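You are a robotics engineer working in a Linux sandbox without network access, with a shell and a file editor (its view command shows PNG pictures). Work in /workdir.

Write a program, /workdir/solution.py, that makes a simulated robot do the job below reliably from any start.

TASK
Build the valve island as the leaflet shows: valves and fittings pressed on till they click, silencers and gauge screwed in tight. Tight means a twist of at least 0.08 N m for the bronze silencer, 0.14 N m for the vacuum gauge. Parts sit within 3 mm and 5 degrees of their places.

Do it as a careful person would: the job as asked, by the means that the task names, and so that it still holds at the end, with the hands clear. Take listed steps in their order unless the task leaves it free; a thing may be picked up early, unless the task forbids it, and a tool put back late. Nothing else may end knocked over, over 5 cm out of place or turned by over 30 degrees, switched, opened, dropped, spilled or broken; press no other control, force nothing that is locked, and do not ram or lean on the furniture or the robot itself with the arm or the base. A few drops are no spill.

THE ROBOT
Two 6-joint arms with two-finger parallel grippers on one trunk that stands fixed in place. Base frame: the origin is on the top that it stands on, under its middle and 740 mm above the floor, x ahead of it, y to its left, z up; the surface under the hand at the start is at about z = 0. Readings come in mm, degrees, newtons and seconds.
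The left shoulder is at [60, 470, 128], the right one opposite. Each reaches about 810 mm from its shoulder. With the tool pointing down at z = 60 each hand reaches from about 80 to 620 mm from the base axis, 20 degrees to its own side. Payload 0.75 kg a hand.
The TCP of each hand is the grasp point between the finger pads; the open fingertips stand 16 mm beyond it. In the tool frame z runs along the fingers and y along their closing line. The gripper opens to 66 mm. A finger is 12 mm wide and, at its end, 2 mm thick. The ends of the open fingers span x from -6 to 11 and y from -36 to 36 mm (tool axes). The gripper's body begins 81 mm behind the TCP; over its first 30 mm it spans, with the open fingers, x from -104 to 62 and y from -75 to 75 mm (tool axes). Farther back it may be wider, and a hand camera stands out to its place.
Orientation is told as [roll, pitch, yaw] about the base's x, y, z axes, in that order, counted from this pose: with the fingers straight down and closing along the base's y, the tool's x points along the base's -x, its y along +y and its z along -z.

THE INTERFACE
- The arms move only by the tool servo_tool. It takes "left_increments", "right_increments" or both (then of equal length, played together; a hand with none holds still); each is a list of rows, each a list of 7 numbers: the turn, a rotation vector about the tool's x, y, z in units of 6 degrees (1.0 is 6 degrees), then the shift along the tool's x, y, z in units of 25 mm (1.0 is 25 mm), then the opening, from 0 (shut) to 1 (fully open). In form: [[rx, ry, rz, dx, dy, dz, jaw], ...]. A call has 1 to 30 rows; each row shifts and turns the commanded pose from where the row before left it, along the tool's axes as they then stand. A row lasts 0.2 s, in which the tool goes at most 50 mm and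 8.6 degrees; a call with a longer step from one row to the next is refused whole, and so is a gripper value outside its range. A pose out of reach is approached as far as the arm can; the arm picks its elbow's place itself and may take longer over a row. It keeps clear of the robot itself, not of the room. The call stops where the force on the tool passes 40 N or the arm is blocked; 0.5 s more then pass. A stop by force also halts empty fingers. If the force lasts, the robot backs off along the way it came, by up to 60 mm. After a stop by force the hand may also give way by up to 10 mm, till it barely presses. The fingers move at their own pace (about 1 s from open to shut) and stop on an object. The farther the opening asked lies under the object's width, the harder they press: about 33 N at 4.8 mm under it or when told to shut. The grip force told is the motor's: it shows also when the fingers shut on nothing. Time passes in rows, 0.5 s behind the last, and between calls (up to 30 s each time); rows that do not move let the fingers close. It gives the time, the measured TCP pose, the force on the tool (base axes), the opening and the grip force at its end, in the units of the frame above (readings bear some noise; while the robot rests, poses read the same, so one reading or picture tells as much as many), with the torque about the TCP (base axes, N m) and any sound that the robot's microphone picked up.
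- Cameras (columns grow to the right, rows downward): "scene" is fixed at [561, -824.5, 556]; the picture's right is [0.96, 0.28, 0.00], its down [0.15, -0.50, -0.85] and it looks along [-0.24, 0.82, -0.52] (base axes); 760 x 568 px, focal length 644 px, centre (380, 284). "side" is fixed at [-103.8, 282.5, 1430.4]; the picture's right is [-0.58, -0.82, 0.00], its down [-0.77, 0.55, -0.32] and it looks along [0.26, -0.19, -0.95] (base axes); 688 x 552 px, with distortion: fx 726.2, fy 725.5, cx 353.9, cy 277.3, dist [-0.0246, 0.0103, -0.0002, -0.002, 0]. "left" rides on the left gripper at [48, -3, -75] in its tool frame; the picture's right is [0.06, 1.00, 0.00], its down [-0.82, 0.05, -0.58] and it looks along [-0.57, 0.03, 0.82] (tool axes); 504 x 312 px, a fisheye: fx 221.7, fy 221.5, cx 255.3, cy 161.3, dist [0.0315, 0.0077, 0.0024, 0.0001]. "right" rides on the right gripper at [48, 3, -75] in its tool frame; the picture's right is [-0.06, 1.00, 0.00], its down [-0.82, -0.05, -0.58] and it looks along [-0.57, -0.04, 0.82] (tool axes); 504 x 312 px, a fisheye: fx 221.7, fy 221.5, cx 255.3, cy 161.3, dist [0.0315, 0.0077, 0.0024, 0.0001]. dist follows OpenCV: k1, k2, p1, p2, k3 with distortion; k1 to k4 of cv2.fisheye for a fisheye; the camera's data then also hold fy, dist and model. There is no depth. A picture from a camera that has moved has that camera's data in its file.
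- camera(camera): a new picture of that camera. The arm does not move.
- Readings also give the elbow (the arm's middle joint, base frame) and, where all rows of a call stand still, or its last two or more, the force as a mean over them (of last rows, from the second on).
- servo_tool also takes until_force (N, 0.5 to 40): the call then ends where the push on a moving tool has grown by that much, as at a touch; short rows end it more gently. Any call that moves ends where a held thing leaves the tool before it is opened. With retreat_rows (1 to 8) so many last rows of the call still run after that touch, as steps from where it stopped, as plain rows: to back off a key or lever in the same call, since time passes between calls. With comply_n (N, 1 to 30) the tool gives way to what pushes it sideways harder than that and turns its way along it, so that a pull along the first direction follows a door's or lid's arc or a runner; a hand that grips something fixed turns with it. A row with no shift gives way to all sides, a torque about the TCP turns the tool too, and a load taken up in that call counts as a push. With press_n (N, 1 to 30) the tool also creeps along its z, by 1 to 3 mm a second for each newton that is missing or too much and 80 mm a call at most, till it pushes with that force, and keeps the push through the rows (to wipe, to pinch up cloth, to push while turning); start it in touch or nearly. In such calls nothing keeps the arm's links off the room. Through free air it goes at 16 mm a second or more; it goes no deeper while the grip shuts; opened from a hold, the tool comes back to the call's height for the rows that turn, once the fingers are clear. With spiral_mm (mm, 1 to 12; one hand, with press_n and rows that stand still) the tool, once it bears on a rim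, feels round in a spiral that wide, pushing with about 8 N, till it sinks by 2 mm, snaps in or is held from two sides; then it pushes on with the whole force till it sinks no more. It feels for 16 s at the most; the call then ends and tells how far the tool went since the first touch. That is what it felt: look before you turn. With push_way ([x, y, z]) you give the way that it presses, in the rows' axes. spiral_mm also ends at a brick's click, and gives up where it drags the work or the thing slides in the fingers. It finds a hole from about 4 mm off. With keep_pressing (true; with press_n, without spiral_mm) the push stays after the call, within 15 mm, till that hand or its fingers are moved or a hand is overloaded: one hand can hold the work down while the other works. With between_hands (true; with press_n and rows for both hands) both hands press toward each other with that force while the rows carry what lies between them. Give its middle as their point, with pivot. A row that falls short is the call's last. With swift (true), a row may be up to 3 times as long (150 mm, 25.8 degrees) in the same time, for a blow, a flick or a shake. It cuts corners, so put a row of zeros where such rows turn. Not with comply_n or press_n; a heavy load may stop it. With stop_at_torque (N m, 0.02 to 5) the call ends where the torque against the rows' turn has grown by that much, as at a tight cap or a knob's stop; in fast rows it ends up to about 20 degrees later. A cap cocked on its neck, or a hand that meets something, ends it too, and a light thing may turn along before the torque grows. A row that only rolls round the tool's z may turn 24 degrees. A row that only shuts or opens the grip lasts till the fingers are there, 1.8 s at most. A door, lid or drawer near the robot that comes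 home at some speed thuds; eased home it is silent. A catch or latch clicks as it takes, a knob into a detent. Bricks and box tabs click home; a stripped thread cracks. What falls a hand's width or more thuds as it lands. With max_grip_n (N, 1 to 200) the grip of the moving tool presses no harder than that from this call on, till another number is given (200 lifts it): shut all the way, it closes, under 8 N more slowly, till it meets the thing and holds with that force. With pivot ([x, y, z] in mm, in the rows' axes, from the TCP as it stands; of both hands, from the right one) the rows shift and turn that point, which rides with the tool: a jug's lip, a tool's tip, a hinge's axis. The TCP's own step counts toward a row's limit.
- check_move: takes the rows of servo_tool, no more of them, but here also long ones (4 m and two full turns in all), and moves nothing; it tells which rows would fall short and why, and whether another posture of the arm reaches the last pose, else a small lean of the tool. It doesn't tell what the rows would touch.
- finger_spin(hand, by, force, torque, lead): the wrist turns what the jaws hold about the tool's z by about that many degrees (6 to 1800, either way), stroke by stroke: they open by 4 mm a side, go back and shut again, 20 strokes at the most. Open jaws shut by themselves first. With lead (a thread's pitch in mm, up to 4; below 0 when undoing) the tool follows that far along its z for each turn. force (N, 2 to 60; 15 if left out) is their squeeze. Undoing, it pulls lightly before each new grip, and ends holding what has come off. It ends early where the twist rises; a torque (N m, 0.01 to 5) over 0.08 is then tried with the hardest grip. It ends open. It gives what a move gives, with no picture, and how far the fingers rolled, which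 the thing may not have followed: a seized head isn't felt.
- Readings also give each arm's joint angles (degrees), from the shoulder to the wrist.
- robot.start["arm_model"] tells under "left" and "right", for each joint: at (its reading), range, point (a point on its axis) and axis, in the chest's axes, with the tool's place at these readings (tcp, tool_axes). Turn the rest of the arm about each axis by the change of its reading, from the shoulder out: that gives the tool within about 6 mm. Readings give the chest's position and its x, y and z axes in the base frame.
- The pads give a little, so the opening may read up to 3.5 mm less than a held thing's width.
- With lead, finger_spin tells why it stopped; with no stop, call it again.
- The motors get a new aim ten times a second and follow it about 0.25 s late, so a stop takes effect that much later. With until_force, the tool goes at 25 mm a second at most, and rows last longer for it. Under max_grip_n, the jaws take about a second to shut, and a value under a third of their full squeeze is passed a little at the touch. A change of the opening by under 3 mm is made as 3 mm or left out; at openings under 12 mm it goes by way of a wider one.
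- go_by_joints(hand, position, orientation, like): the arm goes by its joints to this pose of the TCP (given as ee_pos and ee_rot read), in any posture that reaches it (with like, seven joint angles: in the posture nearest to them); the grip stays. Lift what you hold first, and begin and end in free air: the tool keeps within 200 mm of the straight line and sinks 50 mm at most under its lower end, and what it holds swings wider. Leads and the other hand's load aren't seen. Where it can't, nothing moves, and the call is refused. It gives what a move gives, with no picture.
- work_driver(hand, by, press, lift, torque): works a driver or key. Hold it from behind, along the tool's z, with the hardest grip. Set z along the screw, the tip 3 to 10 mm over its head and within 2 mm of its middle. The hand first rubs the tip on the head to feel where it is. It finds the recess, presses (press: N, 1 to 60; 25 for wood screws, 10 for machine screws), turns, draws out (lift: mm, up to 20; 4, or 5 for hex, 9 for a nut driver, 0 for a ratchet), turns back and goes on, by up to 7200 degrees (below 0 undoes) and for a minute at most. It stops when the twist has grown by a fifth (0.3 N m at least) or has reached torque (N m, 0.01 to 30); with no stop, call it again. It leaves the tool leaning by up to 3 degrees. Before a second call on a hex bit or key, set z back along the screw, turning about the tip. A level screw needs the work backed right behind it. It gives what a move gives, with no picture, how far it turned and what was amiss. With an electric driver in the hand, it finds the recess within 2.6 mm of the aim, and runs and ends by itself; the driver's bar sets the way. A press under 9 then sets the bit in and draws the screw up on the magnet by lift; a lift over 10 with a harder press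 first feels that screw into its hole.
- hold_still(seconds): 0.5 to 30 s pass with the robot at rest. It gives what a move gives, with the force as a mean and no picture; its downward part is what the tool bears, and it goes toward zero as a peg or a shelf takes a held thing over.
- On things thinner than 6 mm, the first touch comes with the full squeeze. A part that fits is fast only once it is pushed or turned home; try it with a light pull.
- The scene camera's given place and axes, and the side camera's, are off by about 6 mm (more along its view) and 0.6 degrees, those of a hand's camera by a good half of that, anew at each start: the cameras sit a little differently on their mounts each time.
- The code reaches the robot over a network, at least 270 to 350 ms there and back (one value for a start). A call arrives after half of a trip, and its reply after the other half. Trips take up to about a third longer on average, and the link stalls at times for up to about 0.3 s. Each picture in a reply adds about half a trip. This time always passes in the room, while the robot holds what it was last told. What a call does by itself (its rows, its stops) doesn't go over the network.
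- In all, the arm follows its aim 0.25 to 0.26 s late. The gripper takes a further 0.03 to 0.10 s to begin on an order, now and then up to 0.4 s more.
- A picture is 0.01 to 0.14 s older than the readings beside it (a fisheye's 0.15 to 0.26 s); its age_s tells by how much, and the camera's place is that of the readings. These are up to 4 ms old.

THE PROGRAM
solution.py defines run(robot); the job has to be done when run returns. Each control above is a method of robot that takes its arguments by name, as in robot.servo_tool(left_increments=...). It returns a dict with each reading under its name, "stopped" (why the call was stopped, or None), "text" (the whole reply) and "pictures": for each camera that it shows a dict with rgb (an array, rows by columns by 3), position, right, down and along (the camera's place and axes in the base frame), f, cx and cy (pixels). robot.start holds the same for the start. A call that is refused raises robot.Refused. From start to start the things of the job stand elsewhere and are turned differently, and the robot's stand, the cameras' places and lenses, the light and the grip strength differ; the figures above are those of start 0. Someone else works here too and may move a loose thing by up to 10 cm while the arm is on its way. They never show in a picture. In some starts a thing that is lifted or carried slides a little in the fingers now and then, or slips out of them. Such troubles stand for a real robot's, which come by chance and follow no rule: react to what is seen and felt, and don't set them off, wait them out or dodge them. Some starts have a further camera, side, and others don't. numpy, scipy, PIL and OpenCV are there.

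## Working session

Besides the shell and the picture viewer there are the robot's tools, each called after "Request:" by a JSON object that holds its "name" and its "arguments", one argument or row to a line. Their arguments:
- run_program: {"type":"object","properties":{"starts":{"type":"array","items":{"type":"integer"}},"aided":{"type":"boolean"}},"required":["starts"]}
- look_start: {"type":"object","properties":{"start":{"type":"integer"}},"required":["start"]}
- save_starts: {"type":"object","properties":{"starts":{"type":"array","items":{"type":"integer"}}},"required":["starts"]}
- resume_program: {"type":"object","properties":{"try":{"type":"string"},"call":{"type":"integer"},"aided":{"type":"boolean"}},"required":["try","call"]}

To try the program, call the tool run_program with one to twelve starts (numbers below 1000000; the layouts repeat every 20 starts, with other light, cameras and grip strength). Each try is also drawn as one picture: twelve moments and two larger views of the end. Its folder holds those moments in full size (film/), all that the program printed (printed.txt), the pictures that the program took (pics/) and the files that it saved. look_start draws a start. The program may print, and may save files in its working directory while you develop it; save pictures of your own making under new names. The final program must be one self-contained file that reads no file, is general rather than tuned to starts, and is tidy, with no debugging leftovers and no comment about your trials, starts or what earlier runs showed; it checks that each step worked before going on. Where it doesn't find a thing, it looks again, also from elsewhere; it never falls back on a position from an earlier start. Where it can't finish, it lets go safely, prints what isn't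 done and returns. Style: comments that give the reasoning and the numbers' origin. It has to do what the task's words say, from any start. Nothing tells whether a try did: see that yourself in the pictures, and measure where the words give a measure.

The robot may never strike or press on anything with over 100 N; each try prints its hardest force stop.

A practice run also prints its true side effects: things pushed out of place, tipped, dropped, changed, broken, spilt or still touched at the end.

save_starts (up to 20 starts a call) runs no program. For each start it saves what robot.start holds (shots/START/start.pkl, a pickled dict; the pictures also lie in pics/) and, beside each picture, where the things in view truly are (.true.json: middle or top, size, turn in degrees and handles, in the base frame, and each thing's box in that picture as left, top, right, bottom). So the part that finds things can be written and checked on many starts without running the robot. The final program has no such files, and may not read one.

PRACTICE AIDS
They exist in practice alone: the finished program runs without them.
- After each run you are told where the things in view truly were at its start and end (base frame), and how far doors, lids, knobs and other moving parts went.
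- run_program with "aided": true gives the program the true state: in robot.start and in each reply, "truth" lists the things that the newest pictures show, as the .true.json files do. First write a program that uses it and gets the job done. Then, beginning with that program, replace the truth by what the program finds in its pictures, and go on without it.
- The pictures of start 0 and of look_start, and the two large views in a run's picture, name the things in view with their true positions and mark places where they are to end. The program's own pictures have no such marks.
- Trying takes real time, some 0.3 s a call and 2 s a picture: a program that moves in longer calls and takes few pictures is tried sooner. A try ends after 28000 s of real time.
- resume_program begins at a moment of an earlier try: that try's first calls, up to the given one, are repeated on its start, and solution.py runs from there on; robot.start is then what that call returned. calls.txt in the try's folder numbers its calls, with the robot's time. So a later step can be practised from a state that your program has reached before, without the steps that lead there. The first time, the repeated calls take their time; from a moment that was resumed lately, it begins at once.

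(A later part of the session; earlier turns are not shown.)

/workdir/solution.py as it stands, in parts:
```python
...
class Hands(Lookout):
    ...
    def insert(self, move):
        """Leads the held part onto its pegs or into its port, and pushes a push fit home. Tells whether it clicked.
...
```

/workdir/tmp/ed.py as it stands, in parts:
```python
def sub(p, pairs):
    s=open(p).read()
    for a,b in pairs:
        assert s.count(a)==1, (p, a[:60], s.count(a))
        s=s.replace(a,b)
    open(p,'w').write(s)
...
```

```bash
cd /workdir && cat build.sh && awk 'length>120 {print FILENAME": "FNR": "length}' src/*.py solution.py; grep -n "A target counts as shown" -A3 -B3 src/e_room.py; grep -n "clutch" -B3 -A6 src/*.py; ls tmp | head -100
```

```text
#!/bin/bash
# usage: build.sh [dev files...]   (without dev files the lines marked #DBG are left out)
cd /workdir; cat src/*.py > dev/lib.py
if [ $# -gt 0 ]; then cat src/*.py "$@" > solution.py; else cat src/*.py | grep -v '#DBG' > solution.py; fi
python3 -c "import ast;ast.parse(open('solution.py').read())"
src/b_arm.py: 145: 164
src/b_arm.py: 298: 154
src/e_room.py: 201: 121
src/f_find.py: 166: 148
src/i_look.py: 152: 133
src/i_look.py: 280: 142
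src/i_look.py: 291: 133
src/i_look.py: 299: 125
src/i_look.py: 311: 139
src/j_job.py: 29: 220
src/k_main.py: 90: 243
src/k_main.py: 168: 157
src/k_main.py: 251: 129
solution.py: 1080: 121
198-
199-        sights = targets - cameras[:, None, :3, 3]
200-        local = unit(sights @ cameras[:, :3, :3])
201:        # A target counts as shown if it lies above the fingers, well inside the picture, and is seen from steeply above.
202-        shown = ((local[..., 1] < -0.08) & (local[..., 1] > -0.55) & (local[..., 2] > 0.68)
203-                 & (unit(sights)[..., 2] < -0.6) & (np.linalg.norm(sights, axis=2) < 1.3 * distances[1])
204-                 & self.in_sight(cameras[:, :3, 3], targets))
src/g_kind.py-22-    in which it may be put on the bench, and perches further ones in which it may be found.
src/g_kind.py-23-    It is spotted by its telltale colours, which cover some blur mm round a point at the height heart on its z.
src/g_kind.py-24-    It is gripped with squeeze newtons, let go drop mm over its seat, and pressed from above at the point crown.
src/g_kind.py:25:    One that is screwed in is tight at twist N m, and is run down with a grip of clutch newtons.
src/g_kind.py-26-    """
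src/g_kind.py-27-
src/g_kind.py-28-    def __init__(self, name, shape, holds, seats, travel, rests, telltale, blur, heart, crown, is_round=False,
src/g_kind.py:29:                 twins=(np.eye(4),), spins=(0,), perches=(), squeeze=200, drop=0.0, twist=0.0, clutch=0):
src/g_kind.py-30-        self.name, self.shape, self.travel, self.rests, self.is_round = name, shape, travel, rests, is_round
src/g_kind.py-31-        self.telltale, self.blur, self.heart = telltale, blur, shift(z=heart)
src/g_kind.py:32:        self.squeeze, self.drop, self.crown, self.twist, self.clutch = squeeze, drop, crown, twist, clutch
src/g_kind.py-33-        self.lies = [*rests, *perches]
src/g_kind.py-34-        self.seats = [shift(*seat) for seat in seats]
src/g_kind.py-35-        self.twins = np.array(twins)        # turns that leave it as it was
src/g_kind.py-36-        self.spins = spins                  # turns about its axis from which a fit catches its hexagon
src/g_kind.py-37-        self.corners = np.vstack([solid.corners for solid in shape.solids])
src/g_kind.py-38-        self.middle = (self.corners.min(0) + self.corners.max(0)) / 2
--
src/g_kind.py-89-                       ((0, 0, 5.7), "z", 30, [0], (1.5, 3.5), 1, 0)],
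src/g_kind.py-90-                seats=[(x, FITTING_ROW, BLOCK_TOP) for x in STATIONS[::-1]], travel=10, rests=[shift(z=8) @ rot_y(90)],
src/g_kind.py-91-                telltale=["blue"], blur=4, heart=19, crown=(0, 0, 20.8), is_round=True)
src/g_kind.py:92:# The twists are the task's. The clutches slip at a little more than that.
src/g_kind.py-93-SILENCERS = Kind("bronze silencer", SILENCER,
src/g_kind.py-94-                 holds=[((0, 0, 18), "y", 19, LEANS, (1.5, 3, 5), 0, 0),
src/g_kind.py-95-                        ((0, 0, 25), "y", 19, LEANS, (1.5, 3, 5), 0.2, 0.5),
src/g_kind.py-96-                        ((0, 0, 32), "y", 19, LEANS, (3, 5), 1, 2),
src/g_kind.py-97-                        ((0, 0, 15), "z", 46, [0], (1.5, 4), 1, 0)],
src/g_kind.py-98-                 seats=[(x, y, BLOCK_TOP) for x, y in SILENCER_PORTS], travel=8, rests=[shift(z=10) @ rot_y(90)],
src/g_kind.py-99-                 telltale=["bronze", "brass"], blur=8, heart=18, crown=(0, 0, 37.8), is_round=True,
src/g_kind.py:100:                 spins=(0, 20, 40), twist=0.08, clutch=14)
src/g_kind.py-101-GAUGES = Kind("vacuum gauge", GAUGE,
src/g_kind.py-102-              holds=[((0, 0, 24), "y", 42, LEANS, (3, 6), 0, 0),
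src/g_kind.py-103-                     ((0, 0, 13.1), "z", 42, [0], (1.5, 4), 2, 0)],
src/g_kind.py-104-              seats=[(*GAUGE_PORT, BLOCK_TOP)], travel=8, rests=[shift(z=21) @ rot_y(90)],
src/g_kind.py-105-              telltale=["white", "black", "bronze", "tote"], blur=12, heart=26, crown=(0, 0, 34), is_round=True,
src/g_kind.py:106:              spins=(0, 30), perches=[shift(z=8), shift(z=34) @ rot_y(180)], twist=0.14, clutch=10)
src/g_kind.py-107-KINDS = (SEALS, VALVES, FITTINGS, SILENCERS, GAUGES)        # in the leaflet's order
--
src/k_main.py-246-        while part.turned < first + THREAD + 360:
src/k_main.py-247-            stroke = min(span, THREAD - 40 - part.turned)
src/k_main.py-248-            if stroke > 0:
src/k_main.py:249:                shut(kind.clutch)       # a light grip slips before the thread can come to harm
src/k_main.py-250-                twist = arm.roll(stroke)
src/k_main.py-251-                print("    stroke", stroke, arm.gap, round(twist, 2), arm.tool[:3, 3] - tool[:3, 3], arm.force, *arm.heard)  #DBG
src/k_main.py-252-                part.turned += stroke
src/k_main.py-253-                if stroke > span - 100:
src/k_main.py-254-                    turn_back()
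src/k_main.py-255-                if part.turned < THREAD - 40 and twist - np.mean(idle or [0]) < 0.11:
004_start0.pkl
004_start0.png
004_start4.pkl
004_start4.png
G.npy
a.png
a1.py
a2.py
a3.png
a3.py
a4.py
a5.png
a5.py
alltruth.py
b.png
b1.png
b1.py
b2.py
b3.py
bear.npy
bear.png
bear2.npy
bias.py
body.py
c.png
c1.py
c2.py
calib.pkl
check.py
col0.pkl
col12.pkl
col4.pkl
col9.pkl
e_a.py
e_b.py
e_c.py
e_d.py
e_e.py
e_f.py
ed.py
f1.py
f2.py
f3.py
furn.pkl
g1.py
g2.py
g_fitting.png
g_gauge.png
g_seal.png
g_silencer.png
g_valve.png
hit.py
ins.py
k.py
m1.py
manviews.pkl
none.py
o0.txt
o1.py
o1.txt
o2.py
p0.txt
p1.py
p1.txt
p2.py
p3.py
parts0.pkl
parts1.pkl
pl1.py
plan.py
plot.py
poses.pkl
poses2.pkl
q1.py
q10.py
q11.py
q12.py
q13.py
q14.py
q2.py
q3.py
q4.py
q5.py
q6.py
q7.py
q8.py
q9.py
recal.py
s0.txt
s1.png
s1.py
s1.txt
s2.py
s2.txt
s3.py
sc0.png
sc12.png
sc18.png
sc6.png
sd0.png
```

```bash
cd /workdir && cat > tmp/e_g.py <<'EOF'
import sys
sys.path.insert(0,'tmp')
from ed import sub
sub('src/e_room.py',[("# A target counts as shown if it lies above the fingers, well inside the picture, and is seen from steeply above.",
"# A target counts as shown if it lies above the fingers, well inside the picture, and is seen from above.")])
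sub('src/g_kind.py',[("# The twists are the task's. The clutches slip at a little more than that.",
"# The twists are the task's. The light grips for running down slip round the part before its thread can strip.")])
EOF
python3 tmp/e_g.py && ./build.sh && awk 'length>120' solution.py | wc -l; wc -l solution.py; cat tmp/t_seat.py; cat tmp/plan.py | head -60; sed -n 215,300p src/k_main.py
```

```text
0
2339 solution.py
import sys; sys.path.insert(0,'dev'); sys.path.insert(0,'tmp')
from off import *
import io, contextlib
K={k.name:k for k in KINDS}
# replay all glance/inspect pictures through the new measure_on_seat
for run in sys.argv[1:]:
    L=load(run); cams=[e for e in L if e['kind']=='cam']; i=0
    while i<len(cams):
        e=cams[i]; tag='glance' if 'glance' in e['tag'] else 'inspect' if 'inspect' in e['tag'] else None
        grp=[e]
        while tag=='inspect' and i+1<len(cams) and 'inspect' in cams[i+1]['tag'] and cams[i+1]['clock']-cams[i]['clock']<15: i+=1; grp.append(cams[i])
        i+=1
        if tag!='inspect': continue
        seated=[p for p in e['parts'] if p[2] is not None]
        top=max(seated,key=lambda p:(list(K).index(p[0]),p[2]))
        j=Job.__new__(Job); j.block=e['block']; j.furniture=e['furniture']; j.parts=[]; j.walls=[]; j.leaflet=[]; j.unseen=0.0
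        for n,p,s in e['parts']:
            P=Part(K[n],p); P.seat=s; j.parts.append(P)
            if n==top[0] and s==top[2]: part=P
        T=[t for g in grp for t in g['truth']]
        t=min([t for t in T if t['name']==top[0]],key=lambda t:np.linalg.norm(t['centre']-part.middle),default={})
        V=[view_of(g) for g in grp]
        for v,g in zip(V,grp): v.arm.grey=g['grey']
        with contextlib.redirect_stdout(io.StringIO()): off,m=j.measure_on_seat(part,V)
        print(run[-2:],len(V),top[0][-8:],part.seat,'true',t.get('tilt',0),t.get('centre',[0])[-1],'| m %.2f z %.1f tilt %.1f apart %.1f'%(m,off[2,3],angle_between(off[:3,2],UP),part.kind.apart(off,shift(z=off[2,3]))),flush=True)
import sys; sys.path.insert(0,'dev')
from off import *
import base64, zlib, lib
exec(open('dev/states.py').read()); S=pickle.loads(zlib.decompress(base64.b64decode(STATES)))
K={k.name:k for k in KINDS}
class A(FakeArm):
    joints_for=Arm.joints_for
def job_of(n):
    st=S[n]; j=Job.__new__(Job); j.__dict__.update(st['job']); j.move=None
    j.arms=[]
    for side,s in zip(('left','right'),st['arms']):
        a=A(side,s['mount'],s['offset'],s['mount']); a.failures=[]; a.q=a.joints_for(shift(280,-SIGN[side]*440,230)@FINGERS_DOWN); a.gap=66; j.arms.append(a)
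    j.parts=[Part(K[n],p) for n,p,*_ in st['parts']]
    return j
def sim(n):
    j=job_of(n); out=[]; t=time.time()
    for kind in KINDS:
        for number in range(len(kind.seats)):
            for hop in range(4):
                loose=[p for p in j.parts if p.kind is kind and p.seat is None]
                moves=[m for m in (plan_move(j.arms,p,j.block@kind.seats[number],j.room(without=p),j.spots(p)) for p in loose) if m]
                if not moves: out.append('\n   NONE %s %s\n'%(kind.name,[p.middle for p in loose])); loose and j.parts.remove(loose[0]); break
                m=min(moves,key=lambda m:m.cost); a,b=m.part.pose@inverse(m.held),m.goal@inverse(m.held)
                room=j.room(); arm=m.arm
                try:
                    q=arm.joints_for(raised(a,hover_height(room,a,m.gap)[0]+5,way_out(a))); room.route(arm,q,[66,m.gap],None); arm.q=q
                    room=j.room(without=m.part); q=arm.joints_for(raised(b,hover_height(room,b,m.width,m.load,kind.travel+18 if m.to_seat else 20)[0])); room.route(arm,q,[m.width],m.load); arm.q=q
                except Trouble as e: out.append('<%s>'%e)
                if kind is not SEALS or not m.to_seat or m.cost>12: out.append('%s%d%s%s %.0f(%d/%d)'%(kind.name.split()[-1][0],number,arm.side[0].upper(),'' if m.to_seat else '*',m.cost,*np.degrees(np.arccos(np.clip([-a[2,2],-b[2,2]],-1,1))).round()))
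                m.part.pose=m.goal
                if m.to_seat: m.part.seat=number; break
    print(n,'%.0fs'%(time.time()-t),' '.join(out),flush=True)
if __name__=='__main__':
    for n in map(int,sys.argv[1:]): sim(n)
            arm.set_gap(width + 10)
            self.withdraw(arm)
        if not part.fast:
            raise Trouble("a %s does not get tight" % kind.name)
        part.pose = self.block @ kind.seats[part.seat]
        self.glance(part, arm)

    def run_down(self, arm, part, tool, span):
        """Turns a part by strokes of up to span degrees from a tool pose. Tells whether it has got tight.

        The threads have three turns of 1 mm. Fingers that slip on a tight part can drag the block about, so the
        long strokes end 40 degrees short of that, and the rest is felt for by small steps.
        """
        kind, wrist, idle, first = part.kind, arm.command[5], [], part.turned
        width = kind.widths[0]

        def shut(squeeze):
            arm.set_gap(0, rows=3, max_grip_n=squeeze)
            if abs(arm.gap - width + 1) > 3.5:
                raise Trouble("the fingers missed a %s" % kind.name)

        def turn_back():
            arm.relax()
            arm.set_gap(width + 10)
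            idle.append(-arm.roll((wrist - arm.command[5]) * SIGN[arm.side]))       # the wrist's own friction
            miss = raised(tool, (min(first, THREAD) - min(part.turned, THREAD)) / 360)[:3, 3] - arm.tool[:3, 3]
            print("    back %.2f" % idle[-1], -miss)  #DBG
            if np.linalg.norm(miss * [1, 1, 0.5]) > 1.5:
                arm.nudge(0.8 * miss)
                arm.relax()

        while part.turned < first + THREAD + 360:
            stroke = min(span, THREAD - 40 - part.turned)
            if stroke > 0:
                shut(kind.clutch)       # a light grip slips before the thread can come to harm
                twist = arm.roll(stroke)
                print("    stroke", stroke, arm.gap, round(twist, 2), arm.tool[:3, 3] - tool[:3, 3], arm.force, *arm.heard)  #DBG
                part.turned += stroke
                if stroke > span - 100:
                    turn_back()
                if part.turned < THREAD - 40 and twist - np.mean(idle or [0]) < 0.11:
                    continue
            shut(200)
            left = span - abs(arm.command[5] - wrist) if part.turned >= THREAD - 40 else 24
            if self.tighten(arm, part, np.mean(idle or [0]), left):
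                return True
            turn_back()
        return False

    def tighten(self, arm, part, idle, degrees):
        """Turns on by small steps, for so many degrees at most, till the twist is safely over what counts as tight.

        A thread runs at 0.03 N m, and a twist reads true to 0.02. Even the hardest grip slips at 0.2 to 0.3 N m on a
        silencer and at 0.7 on the gauge, which their threads bear.
        """
        twists = [0] * 6
        for _ in range(int(degrees / 8)):
            twists.append(arm.roll(8) - idle)
            part.turned += 8
            print("      tighten %d %.2f" % (part.turned, twists[-1]), *arm.heard)  #DBG
            # Where a weak grip slips early, the mean of many readings needs less of a margin.
            if max(twists[-1] / 3, min(twists[-2:]) / 2, np.mean(twists[-6:]) / 1.5) > part.kind.twist:
                return True
        return False

    def empty_hands(self):
        """Ends any push, and lays down a part that is still held."""
        move = self.move
        for arm in self.arms:
            arm.relax()
        if not move:
            return
        move.arm.set_gap(0, rows=2)
        if move.arm.gap < 1.5:
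            self.move, self.focus = None, apply(move.arm.tool, FINGERTIP)
            self.parts.remove(move.part)
            return
        if not self.holds(move):
            move.held = shift(z=15) @ move.held     # it has slid out, and the fingers have caught a thinner end of it
        self.withdraw(move.arm, move.load, self.room(without=move.part))
        self.set_down(move)

    def recover(self):
        """Gets the hands free and empty, and looks at the place where the trouble was."""
        try:
            self.empty_hands()
```

```bash
cd /workdir && cat > tmp/astcmp.py <<'EOF'
import ast,sys,glob,difflib
def norm(d):
    src=''.join(open(f).read() for f in sorted(glob.glob(d+'/*.py')))
    src='\n'.join(l for l in src.split('\n') if '#DBG' not in l)
    t=ast.parse(src)
    for n in ast.walk(t):
        if isinstance(n,(ast.Module,ast.FunctionDef,ast.ClassDef)) and n.body and isinstance(n.body[0],ast.Expr) and isinstance(getattr(n.body[0],'value',None),ast.Constant) and isinstance(n.body[0].value.value,str):
            n.body=n.body[1:] or [ast.Pass()]
    return ast.unparse(t).split('\n')
a,b=norm(sys.argv[1]),norm(sys.argv[2])
for l in difflib.unified_diff(a,b,lineterm='',n=0):
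    if not l.startswith('@@'): print(l[:420])
EOF
python3 tmp/astcmp.py tmp/src_023 src
```

```text
--- 
+++ 
-
-def wrap(degrees):
-    return (degrees + 180) % 360 - 180
-        turn += way * np.maximum(way * (self.q - self.command - self.trail(self.q, way)) - [0.12, 0.35, 0.35, 0.3, 0.3, 0.3], 0)
+        slack = way * (self.q - self.command - self.trail(self.q, way))
+        turn += way * np.maximum(slack - [0.12, 0.35, 0.35, 0.3, 0.3, 0.3], 0)
-        command = q - self.trail(q, np.zeros(6)) + np.degrees(torques / [230, 215, 325, 80, 115, 15]) + [0, 0.3, 0, 0, 0, 0]
+        wound = np.degrees(torques / [230, 215, 325, 80, 115, 15]) + [0, 0.3, 0, 0, 0, 0]
+        command = q - self.trail(q, np.zeros(6)) + wound
-        slants = np.array([length * (np.array([x, y, 0]) / 4 - way) for x, y in unit(np.indices((5, 5)).reshape(2, -1).T - 2.0)])
+        sides = unit(np.indices((5, 5)).reshape(2, -1).T - 2.0)
+        slants = np.array([length * (np.array([x, y, 0]) / 4 - way) for x, y in sides])
-            if height < 1 or lag > (5 if self.force @ way > 2.5 else 11):
+            if height < 1 or lag > (5 if self.force @ way > 4.5 else 11):
-        reply = self.call('servo_tool', **{self.side + '_increments': [[0, 0, float(degrees) / count / 6, 0, 0, 0, self.jaw]] * count})
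+        rows = [[0, 0, float(degrees) / count / 6, 0, 0, 0, self.jaw]] * count
+        reply = self.call('servo_tool', **{self.side + '_increments': rows})
-                inside = np.where(rate < 0, cross, 0).max(1).clip(0) < np.where(rate > 0, cross, 1).min(1).clip(None, 1)
+                entry, leaving = (np.where(rate < 0, cross, 0).max(1), np.where(rate > 0, cross, 1).min(1))
+                inside = entry.clip(0) < leaving.clip(None, 1)
-    return Shape([box(-119.5, 119.5, -129.5, 129.5, 0, 8, 'tray')] + [solid for x in places for solid in (rod(radius, 8, 21.5, 'tray', x, -50), mark(bore, 21.5, x, -50))], 3.0)
+    sockets = [solid for x in places for solid in (rod(radius, 8, 21.5, 'tray', x, -50), mark(bore, 21.5, x, -50))]
+    return Shape([box(-119.5, 119.5, -129.5, 129.5, 0, 8, 'tray')] + sockets, 3.0)
-        return points[..., :2] * (angle * self.bend(np.minimum(angle, 1.4)) / radius)[..., None] * self.focal + self.centre
+        scale = angle * self.bend(np.minimum(angle, 1.4)) / radius
+        return points[..., :2] * scale[..., None] * self.focal + self.centre
-            keep &= ~other.hides(apply(inverse(other_pose) @ pose, points), apply(inverse(other_pose), self.camera[:3, 3]))
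+            to_other = inverse(other_pose)
+            keep &= ~other.hides(apply(to_other @ pose, points), apply(to_other, self.camera[:3, 3]))
-                found.append((view, apply(back, shape.points[shown]), normals, (pixels * normals).sum(1) + offset, weight))
+                goal = (pixels * normals).sum(1) + offset
+                found.append((view, apply(back, shape.points[shown]), normals, goal, weight))
-    maps = np.stack([cv2.GaussianBlur(np.minimum(np.linalg.norm(slope_x * np.cos(a) + slope_y * np.sin(a), axis=2) / level, 8) * view.free, (0, 0), 2.2) for a in np.arange(8) * np.pi / 8])
+    slopes = (np.linalg.norm(slope_x * np.cos(a) + slope_y * np.sin(a), axis=2) for a in np.arange(8) * np.pi / 8)
+    maps = np.stack([cv2.GaussianBlur(np.minimum(slope / level, 8) * view.free, (0, 0), 2.2) for slope in slopes])
-    return max((fit_edges(views, shape, shift(xs[i], ys[j]) @ turned(pose, turns[k]), spread, (7, 6, 5, 4, 3, 2, 2, 1.5), blockers=blockers) for k, i, j in peaks[np.argsort(-scores[tuple(peaks.T)])[:5]]), key=lambda fit: fit[1])
+    guesses = [shift(xs[i], ys[j]) @ turned(pose, turns[k]) for k, i, j in peaks[np.argsort(-scores[tuple(peaks.T)])[:5]]]
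+    return max((fit_edges(views, shape, guess, spread, (7, 6, 5, 4, 3, 2, 2, 1.5), blockers=blockers) for guess in guesses), key=lambda fit: fit[1])
-    ahead = points + np.vstack([np.tile(unit(np.subtract(end, start)), (count, 1)) for start, end, count in FINGER_EDGES])
-    outward = np.tile(np.repeat([-1, -1, 1], [count for _, _, count in FINGER_EDGES]), 2) * np.repeat([1, -1], len(points))
+    counts = [count for _, _, count in FINGER_EDGES]
+    ahead = points + np.repeat([unit(np.subtract(end, start)) for start, end, _ in FINGER_EDGES], counts, 0)
+    outward = np.tile(np.repeat([-1, -1, 1], counts), 2) * np.repeat([1, -1], len(points))
-        return sum((np.minimum(sample(view.image, pixels + 2 * normals) - sample(view.image, pixels - 2 * normals), 40).sum() for view, pixels, normals in pairs))
-    grid = [np.r_[dx, dy, dz, 0, 0, 0] for dx in np.arange(-6, 7) for dy in np.arange(-6, 7, 1.5) for dz in (-4, 0, 4)]
-    x = max(grid, key=contrast)
+        rises = [sample(view.image, pixels + 2 * normals) - sample(view.image, pixels - 2 * normals) for view, pixels, normals in pairs]
+        return sum((np.minimum(rise, 40).sum() for rise in rises))
+    x = max((np.r_[dx, dy, dz, 0, 0, 0] for dx in np.arange(-6, 7) for dy in np.arange(-6, 7, 1.5) for dz in (-4, 0, 4)), key=contrast)
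-        return np.concatenate([to_vector(shift(*-FINGERTIP) @ state[arm][1] @ inverse(arm.finger_mount) @ shift(*FINGERTIP)) / [0.3, 0.15, 0.5, 0.3, 0.6, 0.3] for arm in arms])
+        offs = [shift(*-FINGERTIP) @ state[arm][1] @ inverse(arm.finger_mount) @ shift(*FINGERTIP) for arm in arms]
+        return np.concatenate([to_vector(off) / [0.3, 0.15, 0.5, 0.3, 0.6, 0.3] for off in offs])
-        knee = shoulder_of(arm.side) + 300 * np.stack([np.sin(lean) * np.cos(waist), np.sin(lean) * np.sin(waist), np.cos(lean)], -1)
+        upper_arm = np.stack([np.sin(lean) * np.cos(waist), np.sin(lean) * np.sin(waist), np.cos(lean)], -1)
+        knee = shoulder_of(arm.side) + 300 * upper_arm
-        detours = (arm.q + goal) / 2 + np.random.default_rng(0).normal([0, -15, 0, 0, 0, 0], [20, 15, 20, 20, 15, 50], (200, 6))
+        detours = np.random.default_rng(0).normal([0, -15, 0, 0, 0, 0], [20, 15, 20, 20, 15, 50], (200, 6))
+        detours += (arm.q + goal) / 2
-            for (first, last), by in [(pair, []) for pair in lifts] + [(pair, [q]) for pair in lifts[:1] for q in detours]:
+            options = [(pair, []) for pair in lifts] + [(pair, [q]) for pair in lifts[:1] for q in detours]
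+            for (first, last), by in options:
-        tools[:, :3, 3] = aims - (cameras[:, :3, :3] @ rays[..., None])[..., 0] * random.uniform(*distances, (tries, 1)) - cameras[:, :3, 3]
+        rays = (cameras[:, :3, :3] @ rays[..., None])[..., 0]
+        tools[:, :3, 3] = aims - rays * random.uniform(*distances, (tries, 1)) - cameras[:, :3, 3]
-        q, cameras = (q[good], np.array([view.camera for view in taken] + list(tools[good] @ arm.mount)).reshape(-1, 4, 4))
+        q = q[good]
+        cameras = np.array([view.camera for view in taken] + list(tools[good] @ arm.mount)).reshape(-1, 4, 4)
-    pose, share, _ = max((fit_edges(views, kind.shape, pose @ rot_z(spin), spread, (5, 4, 3, 2, 1.5), rot_z(-spin) @ about, blockers) for spin in kind.spins), key=lambda fit: fit[1])
+    fits = [fit_edges(views, kind.shape, pose @ rot_z(spin), spread, (5, 4, 3, 2, 1.5), rot_z(-spin) @ about, blockers) for spin in kind.spins]
+    pose, share, _ = max(fits, key=lambda fit: fit[1])
-    def __init__(self, name, shape, holds, seats, travel, rests, telltale, blur, heart, is_round=False, twins=(np.eye(4),), spins=(0,), perches=(), squeeze=200, drop=0.0, crown=None, twist=0.0, clutch=0):
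+    def __init__(self, name, shape, holds, seats, travel, rests, telltale, blur, heart, crown, is_round=False, twins=(np.eye(4),), spins=(0,), perches=(), squeeze=200, drop=0.0, twist=0.0, clutch=0):
-        self.twins, self.spins = (np.array(twins), spins)
+        self.twins = np.array(twins)
+        self.spins = spins
-        self.patches = (np.float32(points), np.float32(normals), np.array([LAYERS.index(c) for c in colours]), np.float32(areas))
+        layers = np.array([LAYERS.index(colour) for colour in colours])
+        self.patches = (np.float32(points), np.float32(normals), layers, np.float32(areas))
-        self.fitting_costs = self.fitting_costs + 3 * is_round * (unit((self.grips @ [48, 0, -75, 1])[:, :3] - self.middle)[:, 2] > 0.966)
+        end_on = angle_between((self.grips @ [48, 0, -75, 1])[:, :3] - self.middle, UP) < 15
+        self.fitting_costs = self.fitting_costs + 3 * is_round * end_on
-SEALS = Kind('valve seal', SEAL, [((0, 0, low + 5.15 * abs(np.sin(np.radians(lean)))), closing, width, [lean], [0], 0.2 * (low + 1.5), 0) for low in (0.9, -1.5) for closing, width in (('x', 24), ('y', 56)) for lean in range(-50, 51, 10)], [(x, 18, BLOCK_TOP) for x in STATIONS[::-1]], 15, [np.eye(4)], ['seal'], 12, 2, squeeze=12, drop=3.0, crown=(0, 0, 3.7), twins=[SEAL_MIDDLE @ rot_z(a) @ rot_y(b) @ inverse(SEAL_MID
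-VALVES = Kind('solenoid valve', VALVE, [((0, 0, 20), 'y', 56, LEANS, (3, 7), 0, 0), ((0, 6, 22), 'x', 22, LEANS, (3, 7), 0, 0), ((0, 0, 9), 'y', 56, LEANS[np.abs(LEANS) > 45], (3, 7), 1.5, 0), ((0, 15.2, 40), 'y', 25, LEANS, (3, 7), 2, 20), ((0, 15.2, 26.7), 'z', 53.5, LEANS[np.abs(LEANS) > 50], (3, 7), 1, 0)], [(x, 18, BLOCK_TOP + 4) for x in STATIONS], 11, [np.eye(4), shift(z=11) @ rot_y(90), shift(z=11) @ rot_y(-
-FITTINGS = Kind('push-in fitting', FITTING, [((0, 0, 10), 'y', 16, LEANS, (2, 4), 0, 0), ((0, 0, 5.7), 'z', 30, [0], (1.5, 3.5), 1, 0)], [(x, FITTING_ROW, BLOCK_TOP) for x in STATIONS[::-1]], 10, [shift(z=8) @ rot_y(90)], ['blue'], 4, 19, True, crown=(0, 0, 20.8))
-SILENCERS = Kind('bronze silencer', SILENCER, [((0, 0, 18), 'y', 19, LEANS, (1.5, 3, 5), 0, 0), ((0, 0, 25), 'y', 19, LEANS, (1.5, 3, 5), 0.2, 0.5), ((0, 0, 32), 'y', 19, LEANS, (3, 5), 1, 2), ((0, 0, 15), 'z', 46, [0], (1.5, 4), 1, 0)], [(x, y, BLOCK_TOP) for x, y in SILENCER_PORTS], 8, [shift(z=10) @ rot_y(90)], ['bronze', 'brass'], 8, 18, True, spins=(0, 20, 40), crown=(0, 0, 37.8), twist=0.08, clutch=14)
-GAUGES = Kind('vacuum gauge', GAUGE, [((0, 0, 24), 'y', 42, LEANS, (3, 6), 0, 0), ((0, 0, 13.1), 'z', 42, [0], (1.5, 4), 2, 0)], [(*GAUGE_PORT, BLOCK_TOP)], 8, [shift(z=21) @ rot_y(90)], ['white', 'black', 'bronze', 'tote'], 12, 26, True, spins=(0, 30), perches=[shift(z=8), shift(z=34) @ rot_y(180)], crown=(0, 0, 34), twist=0.14, clutch=10)
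+SEALS = Kind('valve seal', SEAL, holds=[((0, 0, low + 5.15 * abs(np.sin(np.radians(lean)))), closing, width, [lean], [0], 0.2 * (low + 1.5), 0) for low in (0.9, -1.5) for closing, width in (('x', 24), ('y', 56)) for lean in range(-50, 51, 10)], seats=[(x, 18, BLOCK_TOP) for x in STATIONS[::-1]], travel=15, rests=[np.eye(4)], telltale=['seal'], blur=12, heart=2, crown=(0, 0, 3.7), squeeze=12, drop=3.0, twins=[SEAL_MI
+VALVES = Kind('solenoid valve', VALVE, holds=[((0, 0, 20), 'y', 56, LEANS, (3, 7), 0, 0), ((0, 6, 22), 'x', 22, LEANS, (3, 7), 0, 0), ((0, 0, 9), 'y', 56, LEANS[np.abs(LEANS) > 45], (3, 7), 1.5, 0), ((0, 15.2, 40), 'y', 25, LEANS, (3, 7), 2, 20), ((0, 15.2, 26.7), 'z', 53.5, LEANS[np.abs(LEANS) > 50], (3, 7), 1, 0)], seats=[(x, 18, BLOCK_TOP + 4) for x in STATIONS], travel=11, rests=[np.eye(4), shift(z=11) @ rot_y(9
+FITTINGS = Kind('push-in fitting', FITTING, holds=[((0, 0, 10), 'y', 16, LEANS, (2, 4), 0, 0), ((0, 0, 5.7), 'z', 30, [0], (1.5, 3.5), 1, 0)], seats=[(x, FITTING_ROW, BLOCK_TOP) for x in STATIONS[::-1]], travel=10, rests=[shift(z=8) @ rot_y(90)], telltale=['blue'], blur=4, heart=19, crown=(0, 0, 20.8), is_round=True)
+SILENCERS = Kind('bronze silencer', SILENCER, holds=[((0, 0, 18), 'y', 19, LEANS, (1.5, 3, 5), 0, 0), ((0, 0, 25), 'y', 19, LEANS, (1.5, 3, 5), 0.2, 0.5), ((0, 0, 32), 'y', 19, LEANS, (3, 5), 1, 2), ((0, 0, 15), 'z', 46, [0], (1.5, 4), 1, 0)], seats=[(x, y, BLOCK_TOP) for x, y in SILENCER_PORTS], travel=8, rests=[shift(z=10) @ rot_y(90)], telltale=['bronze', 'brass'], blur=8, heart=18, crown=(0, 0, 37.8), is_round=T
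+GAUGES = Kind('vacuum gauge', GAUGE, holds=[((0, 0, 24), 'y', 42, LEANS, (3, 6), 0, 0), ((0, 0, 13.1), 'z', 42, [0], (1.5, 4), 2, 0)], seats=[(*GAUGE_PORT, BLOCK_TOP)], travel=8, rests=[shift(z=21) @ rot_y(90)], telltale=['white', 'black', 'bronze', 'tote'], blur=12, heart=26, crown=(0, 0, 34), is_round=True, spins=(0, 30), perches=[shift(z=8), shift(z=34) @ rot_y(180)], twist=0.14, clutch=10)
-        cost, grades = rate(self.arm, raised(np.array(goals)[:, None] @ np.linalg.inv(helds), kind.drop), self.width, room, kind.travel + 18 if self.to_seat else 25)
+        tools = raised(np.array(goals)[:, None] @ np.linalg.inv(helds), kind.drop)
+        cost, grades = rate(self.arm, tools, self.width, room, kind.travel + 18 if self.to_seat else 25)
-            self.find_furniture(name, views, shift(360, self.block[1, 3] + FURNITURE[name][2]) @ rot_z(-90), (60, 60, 14))
+            guess = shift(360, self.block[1, 3] + FURNITURE[name][2]) @ rot_z(-90)
+            self.find_furniture(name, views, guess, (60, 60, 14))
-            views += self.look_at(places[SIGN[arm.side] * (self.block[1, 3] - places[:, 1]) > 0], 3, (190, 250), arm, taken)
+            own_side = places[SIGN[arm.side] * (self.block[1, 3] - places[:, 1]) > 0]
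+            views += self.look_at(own_side, 3, (190, 250), arm, taken)
-        for attempt in range(2):
+        for _ in range(2):
-            views, spans = (views + self.look_at(apply(guess, grid((-80, 80), (-100, 100), 80)), 3, (220, 300)), (120, 120, 30))
+            views = views + self.look_at(apply(guess, grid((-80, 80), (-100, 100), 80)), 3, (220, 300))
+            spans = (120, 120, 30)
-        for axis, places in enumerate((grid((690, 900), (y - 500, y + 500), 10), grid((530, 690), (y + 610, y + 900), 10))):
+        ahead, left = (grid((690, 900), (y - 500, y + 500), 10), grid((530, 690), (y + 610, y + 900), 10))
+        for axis, places in enumerate((ahead, left)):
-        known += [body for name in ('tote', 'hose tray') for body in bodies_of(FURNITURE[name][0].solids + FURNITURE[name][1], self.furniture[name])]
+        for name in ('tote', 'hose tray'):
+            known += bodies_of(FURNITURE[name][0].solids + FURNITURE[name][1], self.furniture[name])
-            votes = colour_votes(kind.telltale, kind.blur, points, views, known + [body for part in self.parts for body in bodies_of(part.kind.shape.solids, part.pose)])
+            spotted = [body for part in self.parts for body in bodies_of(part.kind.shape.solids, part.pose)]
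+            votes = colour_votes(kind.telltale, kind.blur, points, views, known + spotted)
-                if self.missing(kind) and merit > 0.55 and (not any((part.overlaps(kind, found.pose) for part in self.parts))):
+                taken = any((part.overlaps(kind, found.pose) for part in self.parts))
+                if self.missing(kind) and merit > 0.55 and (not taken):
-            fits.append(locate(kind, jostle(np.tile(guess, (1000, 1, 1)), spread, about), views, spread, about, blockers))
+            guesses = jostle(np.tile(guess, (1000, 1, 1)), spread, about)
+            fits.append(locate(kind, guesses, views, spread, about, blockers))
-            if other_merit > merit + 0.05 and (not any((each.overlaps(kind, other) for each in self.parts if each is not part))):
+            taken = any((each.overlaps(kind, other) for each in self.parts if each is not part))
+            if other_merit > merit + 0.05 and (not taken):
-        block, share, _ = fit_edges(views, BLOCK, self.block, (1.2, 1.2, 0.5, 0.2, 0.2, 0.3), about=about, blockers=blockers)
+        spread = (1.2, 1.2, 0.5, 0.2, 0.2, 0.3)
+        block, share, _ = fit_edges(views, BLOCK, self.block, spread, about=about, blockers=blockers)
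-                self.move_block(block)
+        if share > 0.5 and distance((block @ about)[:3, 3], point) > 2.5:
+            self.move_block(block)
-                places = places[(distance(places, centre) < radius) & (Room(0, ROBOT + self.leaflet).height(places) < 1)]
+                places = places[distance(places, centre) < radius]
+                places = places[Room(0, ROBOT + self.leaflet).height(places) < 1]
-            return sweep(best_views(views, BLOCK, self.block), BLOCK, self.block, spans, (8, 8, 1, 0.3, 0.3, 3), riders)[:2]
+            best = best_views(views, BLOCK, self.block)
+            return sweep(best, BLOCK, self.block, spans, (8, 8, 1, 0.3, 0.3, 3), riders)[:2]
-        way = raised(np.tile(tool, (4, 1, 1)), hover_height(room or self.room(), tool, arm.gap, load) * [0.3, 0.5, 0.75, 1], way_out(tool))
+        heights = hover_height(room or self.room(), tool, arm.gap, load) * [0.3, 0.5, 0.75, 1]
+        way = raised(np.tile(tool, (4, 1, 1)), heights, way_out(tool))
-            by_feel = 7
+            doubt = 0
-            by_feel = 20
+            doubt = 20
-        fingers = np.vstack(both_fingers(FINGER[0], move.gap))
-        tool = raised(tool, max(-apply(tool, move.load)[:, 2].min(), 1.5 - apply(tool, fingers)[:, 2].min()))
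-        arm.glide(raised(tool, by_feel))
-        arm.descend(raised(tool, -0.5), step=5.0)
+        part_down = -apply(tool, move.load)[:, 2].min()
+        fingers_down = 1.5 - apply(tool, np.vstack(both_fingers(FINGER[0], move.gap)))[:, 2].min()
+        arm.glide(raised(tool, max(part_down, fingers_down) + 7 + doubt))
+        arm.descend(raised(tool, max(part_down - doubt, fingers_down) - 0.5), step=5.0)
-            return plan_move(self.arms, part, self.block @ kind.seats[number], self.room(without=part), self.spots(part))
+            seat = self.block @ kind.seats[number]
+            return plan_move(self.arms, part, seat, self.room(without=part), self.spots(part))
-            fits = [refine(kind, raised(seat, off[2, 3]) @ rot_y(lean), views, (0.4, 0.7, 2, 2, 6, 2), np.eye(4), blockers) for lean in range(-6, 7, 3)]
+            guesses = [raised(seat, off[2, 3]) @ rot_y(lean) for lean in range(-6, 7, 3)]
+            fits = [refine(kind, guess, views, (0.4, 0.7, 2, 2, 6, 2), np.eye(4), blockers) for guess in guesses]
-        off = min((inverse(seat) @ pose @ twin for twin in kind.twins), key=lambda off: np.linalg.norm(to_vector(off)[3:]))
+        off = min(inverse(seat) @ pose @ kind.twins, key=lambda off: np.linalg.norm(to_vector(off)[3:]))
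-        if merit > 0.7 and kind.apart(off, shift(z=off[2, 3])) < 3 and (off[2, 3] < (2 if part.fast else kind.travel - 2.7)):
+        height = off[2, 3]
+        if merit > 0.7 and kind.apart(off, shift(z=height)) < 3 and (height < (2 if part.fast else kind.travel - 2.7)):
-        costs = np.array([rate(arm, tools, 0, room)[0] + np.nan_to_num(np.abs(arm.joints_for(tools) - arm.q).max(1)) / 120 + angle_between(tools[:, :3, 2], -UP) / 10 for arm in self.arms])
+        costs = np.array([rate(arm, tools, 0, room)[0] + angle_between(tools[:, :3, 2], -UP) / 10 + np.nan_to_num(np.abs(arm.joints_for(tools) - arm.q).max(1)) / 120 for arm in self.arms])
-            self.push(arm, tool, 24 if part.clicked and (not part.pressed) else 30)
+            self.push(arm, tool, (24 if part.clicked else 30) + 5 * bool(part.pressed))
-        part.fast, part.pose = (True, seat)
+        part.fast, part.pose = (kind is SEALS or part.clicked or part.pressed > 1, seat)
-            if min(twists[-2:]) > 2 * part.kind.twist or twists[-1] > 3 * part.kind.twist or np.mean(twists[-6:]) > 1.5 * part.kind.twist:
+            if max(twists[-1] / 3, min(twists[-2:]) / 2, np.mean(twists[-6:]) / 1.5) > part.kind.twist:
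-        if move and (not self.holds(move)):
+        if not move:
+            return
+        move.arm.set_gap(0, rows=2)
+        if move.arm.gap < 1.5:
-        elif move:
-            self.withdraw(move.arm, move.load, self.room(without=move.part))
-            self.set_down(move)
+            return
+        if not self.holds(move):
+            move.held = shift(z=15) @ move.held
+        self.withdraw(move.arm, move.load, self.room(without=move.part))
+        self.set_down(move)
```

```bash
cd /workdir && timeout 400 python3 tmp/t_seat.py 023_start62 2>&1 | tail -15; python3 -c "
import solution; print(solution.KINDS)"
```

```text
62 2 id valve 0 true 0 66.0 | m 0.92 z -0.2 tilt 0.9 apart 1.3
62 2 id valve 1 true 0 66.0 | m 0.88 z -0.3 tilt 1.1 apart 0.9
62 2 id valve 2 true 0 66.0 | m 1.05 z -0.3 tilt 0.5 apart 0.8
62 2 id valve 3 true 0 66.0 | m 0.95 z -0.1 tilt 0.4 apart 0.8
(<solution.Kind object at 0x7fa6351982f0>, <solution.Kind object at 0x7fa6351a4cd0>, <solution.Kind object at 0x7fa6351a4e10>, <solution.Kind object at 0x7fa6355ff490>, <solution.Kind object at 0x7fa6355ff5c0>)
```

```bash
cd /workdir && ./build.sh && grep -c DBG solution.py; grep -n "truth\|open(\|pickle" solution.py; cp -r src tmp/src_024; cp solution.py tmp/solution_024.py
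```

```text
0
```

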